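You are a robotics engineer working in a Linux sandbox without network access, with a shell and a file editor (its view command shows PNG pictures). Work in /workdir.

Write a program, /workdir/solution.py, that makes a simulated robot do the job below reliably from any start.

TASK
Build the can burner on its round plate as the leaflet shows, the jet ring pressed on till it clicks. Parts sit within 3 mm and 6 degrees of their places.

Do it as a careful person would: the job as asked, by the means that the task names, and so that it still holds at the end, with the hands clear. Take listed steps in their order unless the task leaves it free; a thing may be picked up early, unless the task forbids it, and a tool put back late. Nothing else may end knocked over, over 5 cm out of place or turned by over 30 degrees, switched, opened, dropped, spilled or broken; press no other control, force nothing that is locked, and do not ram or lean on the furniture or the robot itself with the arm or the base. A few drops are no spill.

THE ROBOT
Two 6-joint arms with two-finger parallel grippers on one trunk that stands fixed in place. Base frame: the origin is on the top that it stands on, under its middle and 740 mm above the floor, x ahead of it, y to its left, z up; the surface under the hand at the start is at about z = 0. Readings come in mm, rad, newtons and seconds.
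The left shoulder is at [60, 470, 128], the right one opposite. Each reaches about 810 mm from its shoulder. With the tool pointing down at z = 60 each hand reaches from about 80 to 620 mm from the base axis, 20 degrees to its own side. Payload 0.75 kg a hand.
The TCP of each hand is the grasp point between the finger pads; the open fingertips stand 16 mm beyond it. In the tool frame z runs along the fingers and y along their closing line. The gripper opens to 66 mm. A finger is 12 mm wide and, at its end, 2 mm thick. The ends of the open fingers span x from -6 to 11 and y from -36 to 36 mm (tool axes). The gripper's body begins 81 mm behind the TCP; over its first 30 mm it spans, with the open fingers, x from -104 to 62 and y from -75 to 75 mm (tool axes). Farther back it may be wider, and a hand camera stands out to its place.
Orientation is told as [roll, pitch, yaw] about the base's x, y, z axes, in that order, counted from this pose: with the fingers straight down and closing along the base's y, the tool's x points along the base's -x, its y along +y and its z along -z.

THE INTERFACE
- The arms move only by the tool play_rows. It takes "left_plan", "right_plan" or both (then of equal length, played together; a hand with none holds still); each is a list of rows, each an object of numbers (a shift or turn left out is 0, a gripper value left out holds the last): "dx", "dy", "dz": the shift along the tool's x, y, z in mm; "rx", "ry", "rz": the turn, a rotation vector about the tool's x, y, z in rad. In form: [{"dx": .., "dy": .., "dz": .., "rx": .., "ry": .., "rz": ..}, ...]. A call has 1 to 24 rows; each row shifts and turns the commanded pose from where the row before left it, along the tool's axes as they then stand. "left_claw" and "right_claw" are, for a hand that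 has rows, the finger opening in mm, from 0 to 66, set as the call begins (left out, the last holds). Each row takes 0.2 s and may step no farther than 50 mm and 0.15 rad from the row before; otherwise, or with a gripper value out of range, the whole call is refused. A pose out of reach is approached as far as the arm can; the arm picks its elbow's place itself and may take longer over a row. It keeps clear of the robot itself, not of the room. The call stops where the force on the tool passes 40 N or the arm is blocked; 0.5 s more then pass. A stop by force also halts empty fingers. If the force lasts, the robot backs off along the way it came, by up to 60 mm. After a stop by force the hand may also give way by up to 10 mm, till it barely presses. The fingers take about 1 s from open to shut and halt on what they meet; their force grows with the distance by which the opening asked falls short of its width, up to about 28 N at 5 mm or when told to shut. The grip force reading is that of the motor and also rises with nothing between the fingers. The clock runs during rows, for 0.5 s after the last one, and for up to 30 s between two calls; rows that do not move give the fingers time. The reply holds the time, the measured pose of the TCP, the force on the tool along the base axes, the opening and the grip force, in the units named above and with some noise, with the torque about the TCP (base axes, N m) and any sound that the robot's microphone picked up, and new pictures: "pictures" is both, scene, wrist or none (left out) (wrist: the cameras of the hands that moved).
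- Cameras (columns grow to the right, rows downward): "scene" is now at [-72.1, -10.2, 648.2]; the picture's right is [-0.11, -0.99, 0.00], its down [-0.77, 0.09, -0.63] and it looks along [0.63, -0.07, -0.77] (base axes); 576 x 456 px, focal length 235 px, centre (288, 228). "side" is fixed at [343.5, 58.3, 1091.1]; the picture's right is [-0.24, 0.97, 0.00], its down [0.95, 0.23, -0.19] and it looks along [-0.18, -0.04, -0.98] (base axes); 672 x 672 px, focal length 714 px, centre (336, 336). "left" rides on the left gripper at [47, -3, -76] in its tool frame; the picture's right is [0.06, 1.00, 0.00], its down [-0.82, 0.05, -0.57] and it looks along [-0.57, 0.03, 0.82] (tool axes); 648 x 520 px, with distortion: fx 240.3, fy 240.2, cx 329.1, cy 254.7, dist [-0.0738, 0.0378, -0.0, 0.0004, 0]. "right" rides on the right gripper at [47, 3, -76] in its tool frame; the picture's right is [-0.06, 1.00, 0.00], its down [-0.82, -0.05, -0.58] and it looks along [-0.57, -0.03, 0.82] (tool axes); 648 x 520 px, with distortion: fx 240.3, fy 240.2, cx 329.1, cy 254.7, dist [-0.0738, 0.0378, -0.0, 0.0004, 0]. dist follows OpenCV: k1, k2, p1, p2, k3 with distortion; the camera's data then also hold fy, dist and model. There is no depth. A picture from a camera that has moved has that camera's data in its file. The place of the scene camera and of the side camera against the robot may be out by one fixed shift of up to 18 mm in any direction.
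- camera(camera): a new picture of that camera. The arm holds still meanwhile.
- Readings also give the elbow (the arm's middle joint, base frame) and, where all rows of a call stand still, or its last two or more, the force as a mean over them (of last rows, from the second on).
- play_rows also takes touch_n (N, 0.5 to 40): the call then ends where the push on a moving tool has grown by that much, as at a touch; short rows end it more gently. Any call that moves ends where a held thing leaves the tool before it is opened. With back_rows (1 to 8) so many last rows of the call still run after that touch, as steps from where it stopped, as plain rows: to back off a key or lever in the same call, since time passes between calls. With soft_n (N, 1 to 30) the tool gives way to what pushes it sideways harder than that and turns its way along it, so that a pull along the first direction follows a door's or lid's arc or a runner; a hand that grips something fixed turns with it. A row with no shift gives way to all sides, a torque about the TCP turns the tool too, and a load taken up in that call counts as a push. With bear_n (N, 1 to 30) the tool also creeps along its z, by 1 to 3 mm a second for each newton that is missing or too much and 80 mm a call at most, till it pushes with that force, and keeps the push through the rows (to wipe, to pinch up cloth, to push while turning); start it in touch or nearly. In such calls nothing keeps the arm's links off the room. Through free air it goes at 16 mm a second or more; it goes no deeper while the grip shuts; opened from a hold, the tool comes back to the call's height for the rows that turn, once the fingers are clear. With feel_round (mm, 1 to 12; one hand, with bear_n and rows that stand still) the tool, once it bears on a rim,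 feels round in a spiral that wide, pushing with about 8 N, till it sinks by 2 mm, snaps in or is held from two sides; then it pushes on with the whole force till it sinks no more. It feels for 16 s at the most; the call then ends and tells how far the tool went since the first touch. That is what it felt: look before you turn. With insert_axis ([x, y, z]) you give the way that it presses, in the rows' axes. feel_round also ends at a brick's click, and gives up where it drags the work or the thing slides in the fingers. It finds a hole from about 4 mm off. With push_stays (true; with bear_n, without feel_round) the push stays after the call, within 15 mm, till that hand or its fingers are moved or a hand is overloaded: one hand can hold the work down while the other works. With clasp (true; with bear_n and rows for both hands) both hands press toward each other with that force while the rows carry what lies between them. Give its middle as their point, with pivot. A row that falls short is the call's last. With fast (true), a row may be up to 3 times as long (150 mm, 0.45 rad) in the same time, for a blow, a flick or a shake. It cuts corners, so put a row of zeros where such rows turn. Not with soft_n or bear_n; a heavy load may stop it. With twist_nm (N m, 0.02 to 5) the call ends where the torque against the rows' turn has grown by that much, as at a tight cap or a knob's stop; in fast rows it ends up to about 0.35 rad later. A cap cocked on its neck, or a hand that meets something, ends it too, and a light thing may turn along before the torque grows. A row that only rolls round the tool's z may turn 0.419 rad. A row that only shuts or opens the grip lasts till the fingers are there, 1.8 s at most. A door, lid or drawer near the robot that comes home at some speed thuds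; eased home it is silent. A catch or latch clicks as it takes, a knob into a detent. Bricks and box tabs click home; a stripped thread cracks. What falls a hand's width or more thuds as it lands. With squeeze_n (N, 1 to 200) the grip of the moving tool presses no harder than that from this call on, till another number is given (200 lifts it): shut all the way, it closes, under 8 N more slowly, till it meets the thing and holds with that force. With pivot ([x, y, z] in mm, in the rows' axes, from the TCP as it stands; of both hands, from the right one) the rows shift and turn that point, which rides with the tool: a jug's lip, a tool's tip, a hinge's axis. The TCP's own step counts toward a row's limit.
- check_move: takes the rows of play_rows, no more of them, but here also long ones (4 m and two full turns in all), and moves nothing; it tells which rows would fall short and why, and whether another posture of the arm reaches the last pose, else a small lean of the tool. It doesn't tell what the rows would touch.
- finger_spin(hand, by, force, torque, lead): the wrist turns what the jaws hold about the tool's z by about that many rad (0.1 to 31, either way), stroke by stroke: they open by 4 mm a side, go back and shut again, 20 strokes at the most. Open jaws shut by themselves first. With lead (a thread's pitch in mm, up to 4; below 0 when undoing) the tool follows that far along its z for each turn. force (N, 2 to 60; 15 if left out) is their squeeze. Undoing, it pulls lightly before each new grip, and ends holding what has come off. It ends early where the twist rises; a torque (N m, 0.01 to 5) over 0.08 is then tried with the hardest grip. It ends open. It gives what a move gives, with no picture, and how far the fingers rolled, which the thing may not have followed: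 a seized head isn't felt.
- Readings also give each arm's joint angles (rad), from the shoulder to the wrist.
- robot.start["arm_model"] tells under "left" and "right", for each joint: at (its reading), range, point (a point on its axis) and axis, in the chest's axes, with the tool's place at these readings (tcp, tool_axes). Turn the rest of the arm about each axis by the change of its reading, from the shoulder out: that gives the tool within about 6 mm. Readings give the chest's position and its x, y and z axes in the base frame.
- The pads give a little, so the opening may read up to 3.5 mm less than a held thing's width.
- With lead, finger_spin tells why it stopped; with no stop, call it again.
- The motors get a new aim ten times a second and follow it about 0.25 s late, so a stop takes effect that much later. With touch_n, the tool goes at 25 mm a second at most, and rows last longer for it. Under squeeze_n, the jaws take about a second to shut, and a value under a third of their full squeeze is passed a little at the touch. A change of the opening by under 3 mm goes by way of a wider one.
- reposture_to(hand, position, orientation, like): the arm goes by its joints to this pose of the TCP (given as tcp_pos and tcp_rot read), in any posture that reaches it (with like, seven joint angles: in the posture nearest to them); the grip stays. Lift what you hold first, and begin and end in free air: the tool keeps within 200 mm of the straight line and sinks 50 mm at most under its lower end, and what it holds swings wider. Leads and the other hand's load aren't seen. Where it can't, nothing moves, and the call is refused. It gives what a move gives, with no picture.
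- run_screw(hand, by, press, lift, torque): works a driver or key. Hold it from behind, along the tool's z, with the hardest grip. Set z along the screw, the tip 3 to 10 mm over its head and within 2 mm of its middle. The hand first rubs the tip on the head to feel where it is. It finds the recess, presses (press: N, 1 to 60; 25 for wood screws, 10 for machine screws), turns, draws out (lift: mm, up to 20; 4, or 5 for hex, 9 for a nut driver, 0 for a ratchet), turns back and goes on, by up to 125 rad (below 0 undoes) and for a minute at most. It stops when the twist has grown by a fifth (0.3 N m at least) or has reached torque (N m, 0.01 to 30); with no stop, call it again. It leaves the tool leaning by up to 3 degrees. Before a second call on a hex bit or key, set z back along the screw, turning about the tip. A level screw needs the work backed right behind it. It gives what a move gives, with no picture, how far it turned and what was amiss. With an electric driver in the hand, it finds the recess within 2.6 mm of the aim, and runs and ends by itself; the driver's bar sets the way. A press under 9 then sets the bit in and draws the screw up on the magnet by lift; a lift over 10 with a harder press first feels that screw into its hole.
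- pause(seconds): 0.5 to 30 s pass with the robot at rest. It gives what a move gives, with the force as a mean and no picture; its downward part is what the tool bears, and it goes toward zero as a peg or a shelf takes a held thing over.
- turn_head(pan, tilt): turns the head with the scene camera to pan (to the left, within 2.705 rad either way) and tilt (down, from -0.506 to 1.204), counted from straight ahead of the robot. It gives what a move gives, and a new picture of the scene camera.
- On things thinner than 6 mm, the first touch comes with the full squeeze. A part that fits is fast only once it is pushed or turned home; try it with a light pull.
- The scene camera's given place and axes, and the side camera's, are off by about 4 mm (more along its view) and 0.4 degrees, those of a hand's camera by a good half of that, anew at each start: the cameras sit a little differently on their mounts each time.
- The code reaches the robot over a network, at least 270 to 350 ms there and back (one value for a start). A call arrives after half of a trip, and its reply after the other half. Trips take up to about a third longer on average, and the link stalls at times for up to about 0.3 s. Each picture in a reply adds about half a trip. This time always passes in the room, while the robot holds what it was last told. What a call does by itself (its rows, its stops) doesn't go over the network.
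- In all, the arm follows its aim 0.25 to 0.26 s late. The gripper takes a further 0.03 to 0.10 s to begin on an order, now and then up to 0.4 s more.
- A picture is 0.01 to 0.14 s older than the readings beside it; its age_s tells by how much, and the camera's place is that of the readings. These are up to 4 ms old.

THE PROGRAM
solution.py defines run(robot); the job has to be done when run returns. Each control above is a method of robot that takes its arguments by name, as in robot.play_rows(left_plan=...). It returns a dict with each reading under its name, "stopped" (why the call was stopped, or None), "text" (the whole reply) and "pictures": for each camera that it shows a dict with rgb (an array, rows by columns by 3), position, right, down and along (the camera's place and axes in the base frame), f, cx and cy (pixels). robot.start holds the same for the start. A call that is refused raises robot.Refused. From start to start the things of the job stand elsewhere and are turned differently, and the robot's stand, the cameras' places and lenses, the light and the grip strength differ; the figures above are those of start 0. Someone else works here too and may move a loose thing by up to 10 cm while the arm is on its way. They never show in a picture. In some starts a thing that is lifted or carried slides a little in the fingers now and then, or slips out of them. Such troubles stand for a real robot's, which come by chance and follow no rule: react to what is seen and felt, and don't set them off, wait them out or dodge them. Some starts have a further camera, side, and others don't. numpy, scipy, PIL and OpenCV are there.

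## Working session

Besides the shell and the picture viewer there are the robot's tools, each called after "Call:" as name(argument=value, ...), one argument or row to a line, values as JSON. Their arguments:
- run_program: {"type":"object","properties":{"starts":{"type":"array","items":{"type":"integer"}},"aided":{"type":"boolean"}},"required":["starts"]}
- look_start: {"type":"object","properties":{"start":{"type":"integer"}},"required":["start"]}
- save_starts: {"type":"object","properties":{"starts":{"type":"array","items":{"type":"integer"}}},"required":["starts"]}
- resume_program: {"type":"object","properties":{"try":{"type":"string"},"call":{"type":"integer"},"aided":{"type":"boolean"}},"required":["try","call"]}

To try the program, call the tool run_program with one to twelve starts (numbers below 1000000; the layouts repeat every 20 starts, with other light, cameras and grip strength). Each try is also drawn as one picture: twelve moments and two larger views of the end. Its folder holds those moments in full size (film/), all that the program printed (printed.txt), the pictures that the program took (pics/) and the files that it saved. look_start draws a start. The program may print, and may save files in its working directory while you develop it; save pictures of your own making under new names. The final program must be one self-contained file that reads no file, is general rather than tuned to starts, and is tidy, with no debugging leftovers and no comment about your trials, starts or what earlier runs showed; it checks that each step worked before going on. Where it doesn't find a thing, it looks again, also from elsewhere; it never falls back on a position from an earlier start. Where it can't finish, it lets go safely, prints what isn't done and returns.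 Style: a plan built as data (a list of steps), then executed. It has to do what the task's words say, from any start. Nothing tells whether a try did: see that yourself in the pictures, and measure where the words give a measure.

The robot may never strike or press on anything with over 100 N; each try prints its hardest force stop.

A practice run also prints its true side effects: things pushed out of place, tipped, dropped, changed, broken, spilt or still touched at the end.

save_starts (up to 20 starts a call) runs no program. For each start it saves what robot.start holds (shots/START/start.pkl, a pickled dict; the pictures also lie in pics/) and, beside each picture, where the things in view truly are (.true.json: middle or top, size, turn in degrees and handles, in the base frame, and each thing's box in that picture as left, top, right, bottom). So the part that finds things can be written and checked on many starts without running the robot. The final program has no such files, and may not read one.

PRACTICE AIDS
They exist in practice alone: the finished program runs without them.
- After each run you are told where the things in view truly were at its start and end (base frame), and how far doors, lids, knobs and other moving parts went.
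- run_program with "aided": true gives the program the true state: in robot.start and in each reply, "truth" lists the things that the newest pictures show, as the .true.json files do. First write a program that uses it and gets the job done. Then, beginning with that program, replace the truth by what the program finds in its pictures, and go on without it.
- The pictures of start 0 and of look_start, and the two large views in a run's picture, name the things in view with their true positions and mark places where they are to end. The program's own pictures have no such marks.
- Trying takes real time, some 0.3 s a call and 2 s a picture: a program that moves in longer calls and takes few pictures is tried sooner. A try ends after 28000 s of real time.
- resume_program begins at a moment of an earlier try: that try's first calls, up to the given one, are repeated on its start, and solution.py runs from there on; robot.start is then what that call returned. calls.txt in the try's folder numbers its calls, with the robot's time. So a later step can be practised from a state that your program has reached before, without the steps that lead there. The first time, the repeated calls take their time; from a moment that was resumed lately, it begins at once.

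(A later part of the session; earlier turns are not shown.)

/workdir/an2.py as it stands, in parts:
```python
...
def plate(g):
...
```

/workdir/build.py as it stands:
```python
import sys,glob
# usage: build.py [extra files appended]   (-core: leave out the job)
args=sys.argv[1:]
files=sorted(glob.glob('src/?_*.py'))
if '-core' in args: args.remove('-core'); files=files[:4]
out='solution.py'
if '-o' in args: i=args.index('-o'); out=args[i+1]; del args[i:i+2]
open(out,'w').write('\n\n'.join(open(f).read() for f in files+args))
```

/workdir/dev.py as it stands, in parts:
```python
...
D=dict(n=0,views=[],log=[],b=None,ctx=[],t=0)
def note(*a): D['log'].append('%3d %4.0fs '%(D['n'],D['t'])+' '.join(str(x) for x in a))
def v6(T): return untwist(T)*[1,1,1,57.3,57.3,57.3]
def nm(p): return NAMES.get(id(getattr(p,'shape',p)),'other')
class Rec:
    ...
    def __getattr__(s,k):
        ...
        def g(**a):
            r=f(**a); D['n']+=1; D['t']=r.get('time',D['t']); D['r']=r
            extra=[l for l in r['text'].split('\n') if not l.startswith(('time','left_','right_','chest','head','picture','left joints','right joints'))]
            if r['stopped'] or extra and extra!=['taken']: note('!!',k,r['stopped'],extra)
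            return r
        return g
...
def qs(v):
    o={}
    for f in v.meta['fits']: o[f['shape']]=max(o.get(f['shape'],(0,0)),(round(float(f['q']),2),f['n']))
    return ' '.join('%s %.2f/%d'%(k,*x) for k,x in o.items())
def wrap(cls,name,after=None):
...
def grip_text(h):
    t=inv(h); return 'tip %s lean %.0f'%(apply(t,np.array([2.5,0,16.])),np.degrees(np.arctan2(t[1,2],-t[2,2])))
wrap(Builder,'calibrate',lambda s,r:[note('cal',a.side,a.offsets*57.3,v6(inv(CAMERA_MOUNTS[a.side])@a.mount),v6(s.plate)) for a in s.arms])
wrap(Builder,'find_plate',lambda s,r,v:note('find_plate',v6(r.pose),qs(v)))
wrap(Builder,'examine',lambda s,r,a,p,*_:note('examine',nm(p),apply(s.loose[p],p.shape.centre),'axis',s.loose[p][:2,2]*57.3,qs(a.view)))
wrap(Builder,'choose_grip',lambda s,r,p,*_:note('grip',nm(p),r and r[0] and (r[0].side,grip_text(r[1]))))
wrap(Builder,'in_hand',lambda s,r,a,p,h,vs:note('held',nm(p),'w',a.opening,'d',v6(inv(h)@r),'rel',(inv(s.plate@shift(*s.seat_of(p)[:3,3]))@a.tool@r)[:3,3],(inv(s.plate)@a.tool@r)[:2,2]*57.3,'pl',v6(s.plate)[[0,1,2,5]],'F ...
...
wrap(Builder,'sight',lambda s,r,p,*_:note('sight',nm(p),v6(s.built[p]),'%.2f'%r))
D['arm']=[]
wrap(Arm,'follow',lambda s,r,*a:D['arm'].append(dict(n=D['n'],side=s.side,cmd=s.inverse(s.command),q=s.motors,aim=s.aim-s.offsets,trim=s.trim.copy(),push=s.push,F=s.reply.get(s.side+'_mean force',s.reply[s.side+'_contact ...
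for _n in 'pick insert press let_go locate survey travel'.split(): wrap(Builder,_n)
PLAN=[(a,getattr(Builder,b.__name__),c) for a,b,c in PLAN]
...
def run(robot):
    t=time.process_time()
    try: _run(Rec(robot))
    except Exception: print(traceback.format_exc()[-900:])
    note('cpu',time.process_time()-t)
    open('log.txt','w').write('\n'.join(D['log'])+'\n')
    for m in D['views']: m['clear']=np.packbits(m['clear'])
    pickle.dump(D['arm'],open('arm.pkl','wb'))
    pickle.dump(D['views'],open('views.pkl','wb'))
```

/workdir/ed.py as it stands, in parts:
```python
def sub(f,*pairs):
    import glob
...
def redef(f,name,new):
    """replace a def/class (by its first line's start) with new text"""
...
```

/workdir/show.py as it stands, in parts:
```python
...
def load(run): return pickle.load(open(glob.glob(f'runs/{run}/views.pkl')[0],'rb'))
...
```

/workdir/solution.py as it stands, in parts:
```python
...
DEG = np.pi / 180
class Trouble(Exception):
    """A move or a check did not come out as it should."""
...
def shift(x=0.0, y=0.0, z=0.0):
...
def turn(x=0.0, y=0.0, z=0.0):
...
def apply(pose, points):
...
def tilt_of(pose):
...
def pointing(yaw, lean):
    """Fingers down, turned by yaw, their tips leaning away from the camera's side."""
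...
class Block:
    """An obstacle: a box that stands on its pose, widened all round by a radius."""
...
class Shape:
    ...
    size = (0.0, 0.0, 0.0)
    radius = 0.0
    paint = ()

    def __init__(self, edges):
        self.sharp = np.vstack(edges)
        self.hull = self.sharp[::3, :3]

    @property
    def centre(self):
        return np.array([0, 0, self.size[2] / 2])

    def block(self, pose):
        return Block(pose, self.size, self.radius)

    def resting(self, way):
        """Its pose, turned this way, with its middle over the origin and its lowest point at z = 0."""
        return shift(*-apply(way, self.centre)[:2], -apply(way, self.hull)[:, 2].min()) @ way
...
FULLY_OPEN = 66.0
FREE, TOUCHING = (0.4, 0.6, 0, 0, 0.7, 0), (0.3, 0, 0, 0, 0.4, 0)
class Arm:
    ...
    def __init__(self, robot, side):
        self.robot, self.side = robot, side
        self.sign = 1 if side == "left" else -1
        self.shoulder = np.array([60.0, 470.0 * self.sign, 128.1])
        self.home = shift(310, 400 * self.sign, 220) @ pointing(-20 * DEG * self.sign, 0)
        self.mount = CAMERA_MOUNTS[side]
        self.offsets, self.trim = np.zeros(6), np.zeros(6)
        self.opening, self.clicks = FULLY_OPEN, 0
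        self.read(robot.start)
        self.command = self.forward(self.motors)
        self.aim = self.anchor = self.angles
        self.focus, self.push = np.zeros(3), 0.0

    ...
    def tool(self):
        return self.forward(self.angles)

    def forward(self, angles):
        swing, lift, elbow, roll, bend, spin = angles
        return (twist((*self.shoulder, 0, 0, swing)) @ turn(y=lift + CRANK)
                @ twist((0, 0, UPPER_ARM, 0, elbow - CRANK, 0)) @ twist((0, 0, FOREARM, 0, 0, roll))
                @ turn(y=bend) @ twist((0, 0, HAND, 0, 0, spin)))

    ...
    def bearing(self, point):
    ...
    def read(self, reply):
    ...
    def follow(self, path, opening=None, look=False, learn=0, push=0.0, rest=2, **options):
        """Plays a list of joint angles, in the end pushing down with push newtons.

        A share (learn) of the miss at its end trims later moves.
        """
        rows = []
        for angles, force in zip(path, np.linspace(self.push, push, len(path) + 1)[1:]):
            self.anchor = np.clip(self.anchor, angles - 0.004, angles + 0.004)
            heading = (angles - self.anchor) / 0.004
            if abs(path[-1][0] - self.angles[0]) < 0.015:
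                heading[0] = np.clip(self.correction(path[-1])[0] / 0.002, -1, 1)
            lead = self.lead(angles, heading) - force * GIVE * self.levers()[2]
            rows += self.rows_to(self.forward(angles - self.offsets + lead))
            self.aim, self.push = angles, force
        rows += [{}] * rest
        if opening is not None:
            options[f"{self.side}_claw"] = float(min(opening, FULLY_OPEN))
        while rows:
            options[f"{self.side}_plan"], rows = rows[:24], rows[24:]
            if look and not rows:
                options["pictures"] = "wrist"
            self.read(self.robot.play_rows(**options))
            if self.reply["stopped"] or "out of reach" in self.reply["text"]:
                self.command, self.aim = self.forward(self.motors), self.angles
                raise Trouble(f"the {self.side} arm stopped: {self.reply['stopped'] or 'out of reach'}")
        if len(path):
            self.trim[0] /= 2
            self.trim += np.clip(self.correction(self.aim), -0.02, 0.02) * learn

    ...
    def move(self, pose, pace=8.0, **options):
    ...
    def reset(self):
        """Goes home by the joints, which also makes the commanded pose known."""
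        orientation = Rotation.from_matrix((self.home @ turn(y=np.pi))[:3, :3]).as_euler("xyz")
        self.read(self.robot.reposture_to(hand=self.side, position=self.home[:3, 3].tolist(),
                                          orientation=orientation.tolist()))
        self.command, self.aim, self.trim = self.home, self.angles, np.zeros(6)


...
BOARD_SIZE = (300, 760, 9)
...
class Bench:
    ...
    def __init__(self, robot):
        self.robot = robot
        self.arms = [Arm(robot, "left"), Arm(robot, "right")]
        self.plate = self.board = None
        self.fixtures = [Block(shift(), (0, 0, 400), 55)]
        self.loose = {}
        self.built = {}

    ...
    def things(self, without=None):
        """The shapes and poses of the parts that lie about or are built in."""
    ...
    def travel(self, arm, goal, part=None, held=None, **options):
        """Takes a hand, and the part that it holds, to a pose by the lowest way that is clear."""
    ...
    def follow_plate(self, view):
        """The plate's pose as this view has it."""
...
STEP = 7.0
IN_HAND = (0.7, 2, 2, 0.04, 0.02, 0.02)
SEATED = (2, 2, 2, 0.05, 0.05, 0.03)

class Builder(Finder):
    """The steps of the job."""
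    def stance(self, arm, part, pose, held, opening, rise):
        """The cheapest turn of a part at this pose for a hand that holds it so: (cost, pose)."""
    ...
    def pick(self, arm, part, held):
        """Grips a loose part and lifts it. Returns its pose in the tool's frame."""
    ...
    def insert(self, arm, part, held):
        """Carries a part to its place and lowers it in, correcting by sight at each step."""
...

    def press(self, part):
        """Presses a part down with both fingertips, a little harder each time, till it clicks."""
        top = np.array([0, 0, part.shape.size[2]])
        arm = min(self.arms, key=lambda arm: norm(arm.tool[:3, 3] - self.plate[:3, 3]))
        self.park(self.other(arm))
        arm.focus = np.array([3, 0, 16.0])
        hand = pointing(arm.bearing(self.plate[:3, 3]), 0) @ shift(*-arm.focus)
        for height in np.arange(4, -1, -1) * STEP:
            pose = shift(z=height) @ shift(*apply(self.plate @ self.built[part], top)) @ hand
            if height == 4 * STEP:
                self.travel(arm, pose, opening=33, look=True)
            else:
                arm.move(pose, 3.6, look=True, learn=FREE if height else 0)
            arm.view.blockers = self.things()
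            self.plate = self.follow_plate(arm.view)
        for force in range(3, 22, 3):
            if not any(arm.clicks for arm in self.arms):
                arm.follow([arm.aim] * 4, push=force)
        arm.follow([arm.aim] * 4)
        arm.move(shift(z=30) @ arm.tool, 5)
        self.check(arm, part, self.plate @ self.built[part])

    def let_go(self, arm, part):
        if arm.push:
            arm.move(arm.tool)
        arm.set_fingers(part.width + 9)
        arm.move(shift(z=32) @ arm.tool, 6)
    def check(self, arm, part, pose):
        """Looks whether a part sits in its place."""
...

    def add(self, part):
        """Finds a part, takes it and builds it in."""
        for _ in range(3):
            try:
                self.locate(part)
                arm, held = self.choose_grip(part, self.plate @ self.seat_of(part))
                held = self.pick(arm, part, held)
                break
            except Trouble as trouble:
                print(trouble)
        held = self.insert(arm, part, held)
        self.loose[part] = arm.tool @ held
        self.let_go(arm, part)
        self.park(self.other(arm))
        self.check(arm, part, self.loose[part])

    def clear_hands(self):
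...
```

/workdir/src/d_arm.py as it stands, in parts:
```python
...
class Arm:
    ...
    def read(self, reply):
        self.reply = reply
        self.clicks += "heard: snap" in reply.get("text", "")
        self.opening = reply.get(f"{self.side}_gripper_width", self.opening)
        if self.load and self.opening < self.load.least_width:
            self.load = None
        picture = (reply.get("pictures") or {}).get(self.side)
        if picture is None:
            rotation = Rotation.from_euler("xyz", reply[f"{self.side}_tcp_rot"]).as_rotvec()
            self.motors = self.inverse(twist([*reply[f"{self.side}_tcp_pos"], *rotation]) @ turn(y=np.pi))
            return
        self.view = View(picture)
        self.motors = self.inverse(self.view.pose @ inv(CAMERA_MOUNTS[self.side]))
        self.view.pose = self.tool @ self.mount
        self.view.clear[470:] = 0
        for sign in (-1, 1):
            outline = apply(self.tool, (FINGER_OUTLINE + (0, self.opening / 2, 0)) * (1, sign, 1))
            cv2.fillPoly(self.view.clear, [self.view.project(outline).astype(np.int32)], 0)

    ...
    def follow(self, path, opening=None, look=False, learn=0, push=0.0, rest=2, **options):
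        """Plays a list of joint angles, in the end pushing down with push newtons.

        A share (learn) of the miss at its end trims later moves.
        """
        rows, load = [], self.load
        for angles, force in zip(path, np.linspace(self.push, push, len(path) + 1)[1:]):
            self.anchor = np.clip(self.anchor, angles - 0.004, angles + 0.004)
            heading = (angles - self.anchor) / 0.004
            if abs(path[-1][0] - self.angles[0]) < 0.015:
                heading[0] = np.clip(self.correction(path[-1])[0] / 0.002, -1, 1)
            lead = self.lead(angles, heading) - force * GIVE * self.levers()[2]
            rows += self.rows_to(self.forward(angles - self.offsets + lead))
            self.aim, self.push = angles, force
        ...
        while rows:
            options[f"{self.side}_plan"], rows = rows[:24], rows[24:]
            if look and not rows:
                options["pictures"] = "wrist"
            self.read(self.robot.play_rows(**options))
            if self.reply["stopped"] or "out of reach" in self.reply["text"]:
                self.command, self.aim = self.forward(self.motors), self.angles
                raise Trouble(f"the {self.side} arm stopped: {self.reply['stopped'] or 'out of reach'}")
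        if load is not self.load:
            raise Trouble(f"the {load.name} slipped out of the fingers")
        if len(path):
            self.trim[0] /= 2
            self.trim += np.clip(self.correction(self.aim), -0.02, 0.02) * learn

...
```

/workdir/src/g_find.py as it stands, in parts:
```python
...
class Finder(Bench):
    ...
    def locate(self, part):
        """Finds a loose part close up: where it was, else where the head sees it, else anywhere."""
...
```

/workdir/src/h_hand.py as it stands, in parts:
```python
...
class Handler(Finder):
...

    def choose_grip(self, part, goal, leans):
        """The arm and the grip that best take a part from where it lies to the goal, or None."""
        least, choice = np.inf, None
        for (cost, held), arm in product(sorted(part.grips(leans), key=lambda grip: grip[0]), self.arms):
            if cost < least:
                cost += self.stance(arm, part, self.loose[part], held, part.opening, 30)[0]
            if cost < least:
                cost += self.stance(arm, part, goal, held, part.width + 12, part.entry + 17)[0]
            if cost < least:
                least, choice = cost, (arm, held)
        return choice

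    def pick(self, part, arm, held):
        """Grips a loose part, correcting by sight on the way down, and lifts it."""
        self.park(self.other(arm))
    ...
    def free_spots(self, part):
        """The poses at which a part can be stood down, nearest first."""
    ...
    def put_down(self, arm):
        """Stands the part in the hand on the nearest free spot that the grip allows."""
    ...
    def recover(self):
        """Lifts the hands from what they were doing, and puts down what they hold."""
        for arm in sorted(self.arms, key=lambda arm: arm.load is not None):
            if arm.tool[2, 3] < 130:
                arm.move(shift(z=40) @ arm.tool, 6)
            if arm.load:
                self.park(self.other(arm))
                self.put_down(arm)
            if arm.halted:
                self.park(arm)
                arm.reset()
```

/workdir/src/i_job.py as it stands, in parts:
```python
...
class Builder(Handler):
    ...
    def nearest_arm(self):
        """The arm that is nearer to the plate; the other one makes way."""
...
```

```bash
cd /workdir && python3 - <<'E'
from ed import *
sub('d','''        return self.forward(self.angles)


''','''        return self.forward(self.angles)

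    @property
    def lost_load(self):
        return self.load is not None and self.opening < self.load.least_width

''','''        if self.load and self.opening < self.load.least_width:
            self.load = None
''','','rows, load = [], self.load','rows = []','''        if load is not self.load:
            raise Trouble(f"the {load.name} slipped''','''        if self.lost_load:
            raise Trouble(f"the {self.load.name} slipped''','''                self.command, self.aim = self.forward(self.motors), self.angles
''','''                self.command, self.aim, self.push, self.halted = self.forward(self.motors), self.angles, 0, True
''','''self.home, self.angles, np.zeros(6)''','''self.home, self.angles, np.zeros(6)
        self.halted = False''','''self.opening, self.clicks = FULLY_OPEN, 0''','''self.opening, self.clicks, self.halted = FULLY_OPEN, 0, False''')
sub('h','''            if arm.tool[2, 3] < 130:''','''            if arm.lost_load:
                self.loose[arm.load], arm.load = shift(*(arm.tool @ arm.held)[:2, 3], BOARD_SIZE[2]), None
            if arm.tool[2, 3] < 130:''')
redef('h','choose_grip','''
    def choose_grip(self, part, goal, leans):
        """The arm and the grip that best take a part from where it lies to the goal, or None."""
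        least, choice = np.inf, None
        grips = sorted(part.grips(leans), key=lambda grip: grip[0])
        for (cost, held), arm, pose in product(grips, self.arms, part.same_as(self.loose[part])):
            if cost < least:
                cost += self.stance(arm, part, pose, held, part.opening, 30)[0]
            if cost < least:
                cost += self.stance(arm, part, goal, held, part.width + 12, part.entry + 17)[0]
            if cost < least:
                least, choice, self.loose[part] = cost, (arm, held), pose
        return choice
''')
sub('e','''    @property
    def least_width''','''    def same_as(self, pose):
        """This pose, and the one turned end for end if the part may go in either way."""
        return [pose] + [pose @ shift(z=self.shape.size[2]) @ turn(x=np.pi)] * self.reversible

    @property
    def least_width''')
redef('i','bring','''
    def stand_up(self, part):
        """Stands a part upright on a free spot, from where it can be gripped afresh."""
        for spot in self.free_spots(part)[::3]:
            if grip := self.choose_grip(part, spot, ANY_LEANS):
                self.pick(part, *grip)
                self.put_down(grip[0])
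                return
        raise Trouble(f"the {part.name} lies so that no hand can take it")
''')
redef('i','add','''
    def add(self, part):
        """Finds a part and builds it in, till it is seen to sit in its place."""
        for _ in range(4):
            at_place = part in self.loose and norm(self.loose[part][:2, 3] - self.plate[:2, 3]) < 40
            if not (at_place and self.check(part)):
                self.locate(part)
            if part in self.built:
                return
            if grip := self.choose_grip(part, self.plate @ part.seat, GENTLE_LEANS):
                self.pick(part, *grip)
                self.insert(grip[0])
            else:
                self.stand_up(part)
        raise Trouble(f"the {part.name} does not sit right")
''')
redef('i','press','''
    def press(self, part):
        """Presses a part down with both fingertips, a little harder each time, till it clicks."""
        if part not in self.built:
            self.add(part)
        if not any(arm.clicks for arm in self.arms):
            arm = self.nearest_arm()
            arm.focus = FINGERTIPS
            hand = pointing(arm.bearing(self.plate[:3, 3]), 0) @ shift(*-FINGERTIPS)
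            for count in (4, 3, 2, 1, 0):
                top = apply(self.plate @ self.built[part], np.array([0, 0, part.shape.size[2] + count * STEP]))
                if count == 4:
                    self.travel(arm, shift(*top) @ hand, opening=33, look=True)
                else:
                    arm.move(shift(*top) @ hand, 3.6, look=True, learn=FREE if count else 0)
                arm.view.blockers = self.things()
                self.plate = self.follow_plate(arm.view)
            for force in range(3, 22, 3):
                if not arm.clicks:
                    arm.follow([arm.aim] * 4, push=force)
            arm.follow([arm.aim] * 4)
            arm.move(shift(z=30) @ arm.tool, 5)
            self.check(part)
        if part not in self.built or not any(arm.clicks for arm in self.arms):
            raise Trouble(f"the {part.name} has not clicked into place")
''')
redef('i','run','''
def attempt(builder, action, arguments):
    """Carries out one step, again after each mishap. Tells whether it worked."""
    for count in range(TRIES):
        try:
            if count:
                builder.recover()
            action(builder, *arguments)
            return True
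        except (Trouble, builder.robot.Refused) as trouble:
            print(f"Trouble: {trouble}.")
    return False


def run(robot):
    builder = Builder(robot)
    for number, (_, action, arguments) in enumerate(PLAN):
        if not attempt(builder, action, arguments):
            attempt(builder, Builder.clear_hands, ())
            print(f"Not done: {'; '.join(step[0] for step in PLAN[number:])}.")
            return
    print("The can burner is built.")
''')
sub('i','SEATED = (2','TRIES = 6\nSEATED = (2')
sub('f','''        self.plate = self.board = None
''','''        self.plate = shift(300)
        self.board = Block(self.plate, BOARD_SIZE)
''')
s=open('dev.py').read()
a=s.index("wrap(Builder,'find_plate'");b=s.index("D['arm']=[]")
s=s[:a]+'''def where(s,p): return '%s %s ax %s'%(nm(p),apply(s.loose[p],p.shape.centre).round(),(s.loose[p][:3,2]*57.3).round())
_detect=detect
def detect(shape,view,blocks,any_way=False):
    r=_detect(shape,view,blocks,any_way)
    if any_way: note('detect',nm(shape),*['%.2f %s t%.0f'%(x,p[:3,3].round(),tilt_of(p)/DEG) for x,p in r[:2]])
    D['det']=D.get('det',{});D['det'][nm(shape)]=r[0][0] if r else 0
    return r
_rating=rating
def rating(*a):
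    D['rate']=_rating(*a);return D['rate']
wrap(Builder,'take_stock',lambda s,r,*_:note('stock',*['%s %s %.2f'%(nm(p),x[:2,3].round(),D['det'][nm(p)]) for p,x in s.loose.items()]))
wrap(Builder,'examine',lambda s,r,a,p,*_:note('examine',nm(p),apply(s.loose[p],p.shape.centre),'axis',s.loose[p][:2,2]*57.3,qs(a.view)))
wrap(Builder,'choose_grip',lambda s,r,p,*_:note('grip',nm(p),r and r[0] and (r[0].side,grip_text(r[1]))))
_fl=Builder.follow_load
def fl(s,a,vs):
    h=a.held;p=a.load;D['ctx'].append('in_hand');_fl(s,a,vs);D['ctx'].pop();r=a.held
    note('held',nm(p),'w',a.opening,'d',v6(inv(h)@r),'rel',(inv(s.plate@shift(*p.seat[:3,3]))@a.tool@r)[:3,3],(inv(s.plate)@a.tool@r)[:2,2]*57.3,'pl',v6(s.plate)[[0,1,2,5]],'F',D['F'],' | '.join(qs(v) for v in vs))
Builder.follow_load=fl
wrap(Builder,'check',lambda s,r,p,*_:note('check',nm(p),p in s.built,v6(inv(p.seat)@(s.built[p] if p in s.built else inv(s.plate)@s.loose[p])),'rate %.2f'%D['rate']))
wrap(Builder,'sight',lambda s,r,p,*_:note('sight',nm(p),v6(inv(s.plate@p.seat)@r.pose),'%.2f'%r.quality))
'''+s[b:]
s=s.replace("'pick insert press let_go locate survey travel'","'pick insert press let_go locate survey travel recover put_down'").replace("D['r']=r\n","D['r']=r\n            for sd in 'left','right':\n                if sd+'_plan' in a: D['F']=r[sd+'_contact_force'][2]\n")
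s=s.replace("F=s.reply.get(s.side+'_mean force',s.reply[s.side+'_contact_force']),M=s.reply[s.side+'_wrist_torque']","F=s.reply.get(s.side+'_contact_force'),tool=s.tool")
s=s.replace("    for m in D['views']: m['clear']=np.packbits(m['clear'])\n","""    for m in D['views']:
        m['clear']=np.packbits(m['clear']);o={}
        for f in sorted(m['fits'],key=lambda f:(f['q']-.2)*f['n']): o[f['shape']]=f
        m['fits']=list(o.values())
""").replace("o[f['shape']]=max(o.get(f['shape'],(0,0)),(round(float(f['q']),2),f['n']))","o[f['shape']]=max(o.get(f['shape'],(0,99)),(round(float(f['q']),2),f['n']),key=lambda x:(x[0]-.2)*x[1])")
open('dev.py','w').write(s)
E
python3 build.py dev.py; python3 -c "import solution"; python3 -m pyflakes solution.py 2>/dev/null | head
```

```text
(no output)
```

Call:
run_program(
  starts=[0,2,4,7],
  aided=true,
)

```text
start 0: the program ran to its end; ended at 806 s after 233 calls; force stops 0; side effects: none; picture: runs/017_start0/film.png
truly, at the start (base frame, mm): blue fuel cup middle [452.0, -77.0, 18.0], turned 64.0 degrees; black felt wick middle [207.0, 198.0, 22.0], turned -5.0 degrees; copper inner wall middle [271.0, 321.0, 26.0], turned -178.0 degrees; brass filler plug middle [510.0, -305.0, 11.0], turned -63.0 degrees; steel pot support middle [355.0, -220.0, 48.0], turned -90.0 degrees; brass pot support middle [430.0, -220.0, 48.0], turned -90.0 degrees; red jet ring middle [177.0, -158.0, 21.0], turned -20.0 degrees; steel priming plate middle [309.0, -20.0, 20.0], turned -90.0 degrees; can burner board middle [344.0, -20.0, 12.0], turned -90.0 degrees; can burner leaflet middle [617.0, 46.0, 133.0], turned -90.0 degrees
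truly, at the end (base frame, mm): blue fuel cup middle [309.0, -20.0, 26.0], turned 155.0 degrees; black felt wick middle [309.0, -21.0, 33.0], turned 9.0 degrees; copper inner wall middle [309.0, -22.0, 37.0], turned 163.0 degrees; brass filler plug middle [479.0, -359.0, 19.0], turned 32.0 degrees; steel pot support middle [355.0, -220.0, 48.0], turned -90.0 degrees; brass pot support middle [430.0, -220.0, 48.0], turned -90.0 degrees; red jet ring middle [309.0, -20.0, 42.0], turned -95.0 degrees; blue bandana middle [470.0, -768.0, 25.0], its own corners [[526.0, -728.0, 38.0], [614.0, -743.0, 8.0], [357.0, -746.0, 91.0], [341.0, -805.0, 0.0]], 21% lying open; teal pack towel middle [165.0, -762.0, 21.0], its own corners [[262.0, -681.0, 1.0], [236.0, -755.0, 1.0], [125.0, -864.0, 18.0], [182.0, -691.0, 7.0]], 22% lying open
Trouble: the right hand cannot get at the brass filler plug.
Trouble: the right hand cannot get at the brass filler plug.
Trouble: the right hand cannot get at the brass filler plug.
Trouble: the right hand cannot get at the brass filler plug.
Trouble: the brass filler plug does not go in.
Trouble: the fingers missed the brass filler plug.
Not done: put the filler plug in; slot the steel pot support in; slot the brass pot support in across it; take the hands clear.

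start 2: the program ran to its end; ended at 909 s after 282 calls; force stops 0; side effects: none; picture: runs/017_start2/film.png
truly, at the start (base frame, mm): blue fuel cup middle [176.0, -133.0, 14.0], turned -72.0 degrees; black felt wick middle [368.0, 143.0, 22.0], turned -36.0 degrees; copper inner wall middle [150.0, 16.0, 18.0], turned -91.0 degrees; brass filler plug middle [262.0, -319.0, 19.0], turned 153.0 degrees; steel pot support middle [355.0, -220.0, 48.0], turned -90.0 degrees; brass pot support middle [430.0, -220.0, 48.0], turned -90.0 degrees; red jet ring middle [437.0, 12.0, 24.0], turned 66.0 degrees; steel priming plate middle [309.0, -20.0, 20.0], turned -90.0 degrees; can burner board middle [344.0, -20.0, 12.0], turned -90.0 degrees; can burner leaflet middle [619.0, 24.0, 133.0], turned -91.0 degrees
truly, at the end (base frame, mm): blue fuel cup middle [309.0, -19.0, 26.0], turned 3.0 degrees; black felt wick middle [310.0, -19.0, 33.0], turned -33.0 degrees; copper inner wall middle [311.0, -19.0, 37.0], turned -87.0 degrees; brass filler plug middle [310.0, -19.0, 60.0], turned -177.0 degrees; steel pot support middle [309.0, -19.0, 56.0], turned -90.0 degrees; brass pot support middle [309.0, -20.0, 56.0], turned 180.0 degrees; red jet ring middle [309.0, -19.0, 42.0], turned 53.0 degrees; steel priming plate middle [309.0, -20.0, 20.0], turned -90.0 degrees; can burner board middle [344.0, -20.0, 12.0], turned -90.0 degrees; teal pack towel middle [165.0, -762.0, 21.0], its own corners [[261.0, -681.0, 1.0], [236.0, -755.0, 1.0], [125.0, -864.0, 18.0], [182.0, -691.0, 7.0]], 22% lying open; blue bandana middle [470.0, -768.0, 25.0], its own corners [[526.0, -728.0, 38.0], [613.0, -743.0, 8.0], [357.0, -746.0, 91.0], [341.0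, -805.0, 0.0]], 21% lying open
Trouble: the blue fuel cup lies so that no hand can take it.
Trouble: the left arm stopped: stopped in row 8 (left hand): the held thing left the tool; the commanded pose is now the measured one.
Trouble: the left arm stopped: out of reach.
Trouble: the left arm stopped: out of reach.
Trouble: the left arm stopped: out of reach.
Trouble: the left arm stopped: out of reach.
Trouble: the steel pot support is not to be found.
Trouble: the right arm stopped: stopped in row 9 (right hand): the held thing left the tool; the commanded pose is now the measured one.
The can burner is built.

start 4: the program ran to its end; ended at 625 s after 208 calls; force stops 0; side effects: none; picture: runs/017_start4/film.png
truly, at the start (base frame, mm): blue fuel cup middle [381.0, 365.0, 18.0], turned -46.0 degrees; black felt wick middle [440.0, 209.0, 22.0], turned -33.0 degrees; copper inner wall middle [292.0, 331.0, 26.0], turned 50.0 degrees; brass filler plug middle [182.0, -33.0, 15.0], turned 15.0 degrees; steel pot support middle [355.0, -120.0, 48.0], turned -90.0 degrees; brass pot support middle [430.0, -120.0, 48.0], turned -90.0 degrees; red jet ring middle [181.0, -186.0, 21.0], turned 102.0 degrees; steel priming plate middle [309.0, 80.0, 20.0], turned -90.0 degrees; can burner board middle [344.0, 80.0, 12.0], turned -90.0 degrees; can burner leaflet middle [604.0, 80.0, 133.0], turned -90.0 degrees
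truly, at the end (base frame, mm): blue fuel cup middle [310.0, 80.0, 26.0], turned -74.0 degrees; black felt wick middle [310.0, 80.0, 33.0], turned -55.0 degrees; copper inner wall middle [310.0, 80.0, 37.0], turned 35.0 degrees; brass filler plug middle [309.0, 81.0, 60.0], turned 131.0 degrees; steel pot support middle [309.0, 81.0, 56.0], turned -90.0 degrees; brass pot support middle [309.0, 80.0, 56.0], turned 180.0 degrees; red jet ring middle [310.0, 80.0, 42.0], turned 41.0 degrees; teal pack towel middle [165.0, -662.0, 21.0], its own corners [[261.0, -581.0, 1.0], [236.0, -655.0, 1.0], [125.0, -764.0, 18.0], [182.0, -591.0, 7.0]], 22% lying open; blue bandana middle [470.0, -668.0, 25.0], its own corners [[526.0, -628.0, 38.0], [613.0, -643.0, 8.0], [357.0, -646.0, 91.0], [341.0, -705.0, 0.0]], 21% lying open; steel priming plate middle [309.0, 80.0, 20.0], turned -90.0 degrees; can burner board middle [344.0, 80.0, 12.0], turned -90.0 degrees
The can burner is built.

start 7: the program ran to its end; ended at 834 s after 282 calls; force stops 0; side effects: none; picture: runs/017_start7/film.png
truly, at the start (base frame, mm): blue fuel cup middle [265.0, 358.0, 18.0], turned -178.0 degrees; black felt wick middle [332.0, 318.0, 22.0], turned -171.0 degrees; copper inner wall middle [127.0, 54.0, 21.0], turned -27.0 degrees; brass filler plug middle [243.0, -182.0, 19.0], turned -56.0 degrees; steel pot support middle [305.0, -120.0, 48.0], turned -90.0 degrees; brass pot support middle [380.0, -120.0, 48.0], turned -90.0 degrees; red jet ring middle [327.0, -220.0, 24.0], turned -167.0 degrees; steel priming plate middle [259.0, 80.0, 20.0], turned -90.0 degrees; can burner board middle [294.0, 80.0, 12.0], turned -90.0 degrees; can burner leaflet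 middle [554.0, 80.0, 133.0], turned -90.0 degrees
truly, at the end (base frame, mm): blue fuel cup middle [259.0, 80.0, 26.0], turned 167.0 degrees; black felt wick middle [259.0, 80.0, 33.0], turned 174.0 degrees; copper inner wall middle [259.0, 81.0, 37.0], turned -168.0 degrees; brass filler plug middle [259.0, 80.0, 60.0], turned -40.0 degrees; steel pot support middle [259.0, 79.0, 56.0], turned -90.0 degrees; brass pot support middle [259.0, 80.0, 56.0], turned -180.0 degrees; red jet ring middle [259.0, 80.0, 42.0], turned -173.0 degrees; blue bandana middle [420.0, -668.0, 25.0], its own corners [[476.0, -628.0, 38.0], [563.0, -643.0, 8.0], [307.0, -646.0, 91.0], [291.0, -705.0, 0.0]], 21% lying open; teal pack towel middle [115.0, -662.0, 21.0], its own corners [[211.0, -581.0, 1.0], [186.0, -655.0, 1.0], [75.0, -764.0, 18.0], [132.0, -591.0, 7.0]], 22% lying open; steel priming plate middle [259.0, 80.0, 20.0], turned -90.0 degrees; can burner board middle [294.0, 80.0, 12.0], turned -90.0 degrees; can burner leaflet middle [554.0, 80.0, 133.0], turned -90.0 degrees
Trouble: the copper inner wall does not go in.
Trouble: the red jet ring is not where it was.
The can burner is built.
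```

```bash
cd /workdir && python3 lg.py 017_start2 0 999 'detect|TROUBLE|grip|check|cpu' | cut -c1-130; python3 lg.py 017_start2 0 999 '!!' | cut -c1-210 | head -5
```

```text
3 detect plate 0.51 [304.0 -23.0 9.0] t2 0.13 [206.0 542.0 4.0] t15
17 detect wall 0.50 [161.0 14.0 23.0] t91 0.30 [433.0 -161.0 18.0] t79
19 detect wall 0.50 [160.0 19.0 22.0] t90 0.31 [338.0 -133.0 16.0] t17
23 detect cup 0.37 [185.0 -116.0 11.0] t166 0.36 [346.0 14.0 0] t8
23 grip cup None
23 grip cup None
23 grip cup None
23 grip cup None
23 grip cup None
23 grip cup None
25 detect cup 0.53 [173.0 -128.0 5.0] t12 0.34 [294.0 -38.0 24.0] t16
25 grip cup ('left', 'tip [0 1.3 11.3] lean 15')
43 check cup True [0.7 -0.9 -0.4 -0.3 -0.1 0] rate 0.67
44 detect wick 0.60 [364.0 143.0 9.0] t0 0.35 [286.0 33.0 11.0] t30
44 grip wick ('left', 'tip [0 1.3 15.8] lean 15')
61 check wick True [0.8 0.4 0.5 -0.1 0.1 0] rate 0.65
62 detect wall 0.54 [161.0 20.0 22.0] t90 0.24 [393.0 36.0 14.0] t21
62 grip wall None
62 grip wall ('left', 'tip [0 4.5 28.0] lean 65')
70 TROUBLE in follow the left arm stopped: stopped in row 8 (left hand): the held thing left the tool; the commanded pose is now t
75 detect wall 0.55 [195.0 10.0 29.0] t92 0.33 [381.0 -180.0 36.0] t163
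76 detect wall 0.50 [228.0 8.0 29.0] t89 0.22 [349.0 -213.0 25.0] t95
76 grip wall None
76 grip wall ('left', 'tip [0 4.5 28.0] lean 65')
84 TROUBLE in follow the left arm stopped: out of reach
85 TROUBLE in follow the left arm stopped: out of reach
86 TROUBLE in follow the left arm stopped: out of reach
87 TROUBLE in follow the left arm stopped: out of reach
101 detect wall 0.57 [234.0 89.0 10.0] t2 0.17 [607.0 -358.0 21.0] t93
101 grip wall ('left', 'tip [0 1.3 24.8] lean 15')
121 check wall True [1.4 0.2 0.5 0.3 1.2 0] rate 0.52
122 detect ring 0.69 [433.0 11.0 8.0] t0 0.41 [456.0 168.0 16.0] t27
122 grip ring ('right', 'tip [0 1.3 10.3] lean 15')
143 check ring True [0.2 -0.4 1.3 -0.1 0.1 0] rate 0.70
152 check ring True [0.3 -0.1 0.2 0 0.1 0] rate 0.71
153 detect plug 0.59 [256.0 -317.0 9.0] t1 0.23 [365.0 -243.0 20.0] t20
153 grip plug ('right', 'tip [0 1.3 11.8] lean 15')
171 check plug True [0.8 0.6 0.3 -0.5 0.5 0] rate 0.65
172 detect steel 0.31 [424.0 -221.0 10.0] t2 0.14 [345.0 -313.0 6.0] t3
173 detect steel 0.18 [424.0 -221.0 10.0] t2 0.18 [424.0 -221.0 10.0] t2
175 detect steel 0.37 [354.0 -226.0 6.0] t3 0.19 [427.0 -225.0 12.0] t1
177 detect steel 0.32 [471.0 -277.0 4.0] t1 0.23 [535.0 -359.0 -4.0] t2
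180 detect steel 0.14 [435.0 -117.0 2.0] t4 0.11 [536.0 -531.0 5.0] t1
183 detect steel 0.13 [368.0 -39.0 7.0] t1 0.13 [492.0 -204.0 6.0] t4
184 detect steel 0.33 [531.0 295.0 5.0] t11 0.10 [341.0 -11.0 6.0] t5
185 detect steel 0.19 [545.0 290.0 5.0] t7 0.14 [441.0 232.0 7.0] t6
187 detect steel 0.21 [129.0 511.0 5.0] t5 0.17 [349.0 299.0 4.0] t7
188 detect steel 0.18 [498.0 289.0 6.0] t10 0.17 [370.0 291.0 6.0] t3
189 detect steel 0.18 [474.0 303.0 3.0] t1 0.18 [473.0 303.0 4.0] t0
192 detect steel 0.16 [470.0 60.0 4.0] t8 0.15 [254.0 -43.0 3.0] t2
193 detect steel 0.49 [341.0 -219.0 11.0] t6 0.18 [456.0 -255.0 6.0] t1
194 detect steel 0.13 [369.0 -99.0 10.0] t1 0.12 [422.0 -129.0 10.0] t1
196 detect steel 0.48 [339.0 -222.0 10.0] t5 0.12 [272.0 -295.0 8.0] t6
197 detect steel 0.51 [347.0 -221.0 12.0] t2 0.26 [428.0 -219.0 10.0] t1
198 detect steel 0.50 [349.0 -220.0 11.0] t2 0.19 [499.0 -312.0 4.0] t7
198 TROUBLE in locate the steel pot support is not to be found
200 detect steel 0.54 [350.0 -220.0 10.0] t1 0.13 [345.0 -330.0 7.0] t4
200 grip steel ('right', 'tip [0 1.3 63.3] lean 15')
210 TROUBLE in follow the right arm stopped: stopped in row 9 (right hand): the held thing left the tool; the commanded pose is no
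214 detect steel 0.50 [348.0 -221.0 10.0] t2 0.11 [345.0 -331.0 6.0] t2
214 grip steel ('right', 'tip [0 1.3 63.3] lean 15')
245 check steel True [-0.1 0.3 0.2 0.2 0.2 0.3] rate 0.64
246 detect brass 0.54 [425.0 -221.0 11.0] t1 0.53 [425.0 -221.0 11.0] t1
246 grip brass ('right', 'tip [0 -25.7 63.3] lean 15')
281 check brass True [0.2 -0.2 0.3 0.1 -0.3 -0.1] rate 0.45
282 cpu 119.72727157
70 !! play_rows stopped in row 8 (left hand): the held thing left the tool; the commanded pose is now the measured one ['stopped in row 8 (left hand): the held thing left the tool; the commanded pose is now the
84 !! play_rows None ['left hand out of reach, approached as far as the arm can: row 15 (row 15: joint 5 at its end (1 is at the shoulder); short by 7.0 mm and 0.0 rad)']
85 !! play_rows None ['left hand out of reach, approached as far as the arm can: row 1 (row 1: joint 5 at its end (1 is at the shoulder); short by 9.0 mm and 0.0 rad)']
86 !! play_rows None ['left hand out of reach, approached as far as the arm can: row 1 (row 1: joint 5 at its end (1 is at the shoulder); short by 9.0 mm and 0.0 rad)']
87 !! play_rows None ['left hand out of reach, approached as far as the arm can: row 1 (row 1: joint 5 at its end (1 is at the shoulder); short by 10.0 mm and 0.017 rad)']
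```

```bash
cd /workdir && python3 lg.py 017_start2 63 101 'held|exam' | cut -c1-150;  python3 show.py 017_start2 23 69 70 84 172 175 -f
```

```text
63 examine wall [144.4 18.2 21.7] axis [57.3 -1.1] wall 0.64/110
64 examine wall [144.1 18.1 21.2] axis [57.3 -1.2] wall 0.67/107
65 examine wall [144.1 18.2 20.9] axis [57.3 -1.1] wall 0.68/107
66 examine wall [144.2 18.1 21.0] axis [57.3 -1.2] wall 0.66/106
67 examine wall [144.5 18.1 21.5] axis [57.2 -1.4] wall 0.63/104
68 held wall w 34.1 d [-0.2 0 0 -0.2 -0.2 0] rel [-176.4 35.8 0.1] [57.3 -0.2] F 5.2 wall 0.58/97
69 held wall w 34.1 d [0.1 -0.3 0 0.1 -0.1 0] rel [-176.1 36.7 25.7] [57.3 0] F -7.5 wall 0.65/96
70 !! play_rows stopped in row 8 (left hand): the held thing left the tool; the commanded pose is now the measured one ['stopped in row 8 (left hand):
70 TROUBLE in follow the left arm stopped: stopped in row 8 (left hand): the held thing left the tool; the commanded pose is now the measured one
77 examine wall [211.7 10 30.3] axis [56.6 -8.6] wall 0.63/124
78 examine wall [212.1 10.1 30.5] axis [56.6 -8.6] wall 0.63/105
79 examine wall [212.0 9.9 30.5] axis [56.6 -8.4] wall 0.63/105
80 examine wall [211.9 9.9 30.4] axis [56.6 -8.6] wall 0.61/104
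81 examine wall [211.8 10 30.4] axis [56.6 -8.7] wall 0.61/105
82 held wall w 34.2 d [-0.2 0.3 -0.1 0.2 -0.3 0] rel [-108.0 31.6 9.2] [56.7 -7.8] F -0.2 wall 0.63/95
83 held wall w 34.2 d [0.1 -0.1 0.1 0.3 0 0] rel [-108.9 31.4 39.9] [56.7 -7.7] F -6.3 wall 0.67/94
89 held wall w 34.1 d [0.1 -0.1 0 0.1 0.1 0] rel [-72.7 100.0 45.3] [-1.1 2.9] F 3.9 wall 0.69/94
90 held wall w 34.1 d [0 0 0 0 0 0] rel [-73.2 100.8 37.9] [-1.0 2.8] F 4.2 wall 0.64/95
91 held wall w 34.2 d [0 -0.1 0.1 0.2 0 0] rel [-73.0 102.0 27.2] [-1.2 2.1] F 4.8 wall 0.68/94
92 held wall w 34.2 d [0 0.1 0 0.1 0 0] rel [-71.2 105.4 16.7] [-1.9 1.4] F 3.7 wall 0.65/94
93 held wall w 34.2 d [0 0 0 0.2 0 0] rel [-71.5 105.8 4.2] [-1.9 0.5] F 4.6 wall 0.65/94
```

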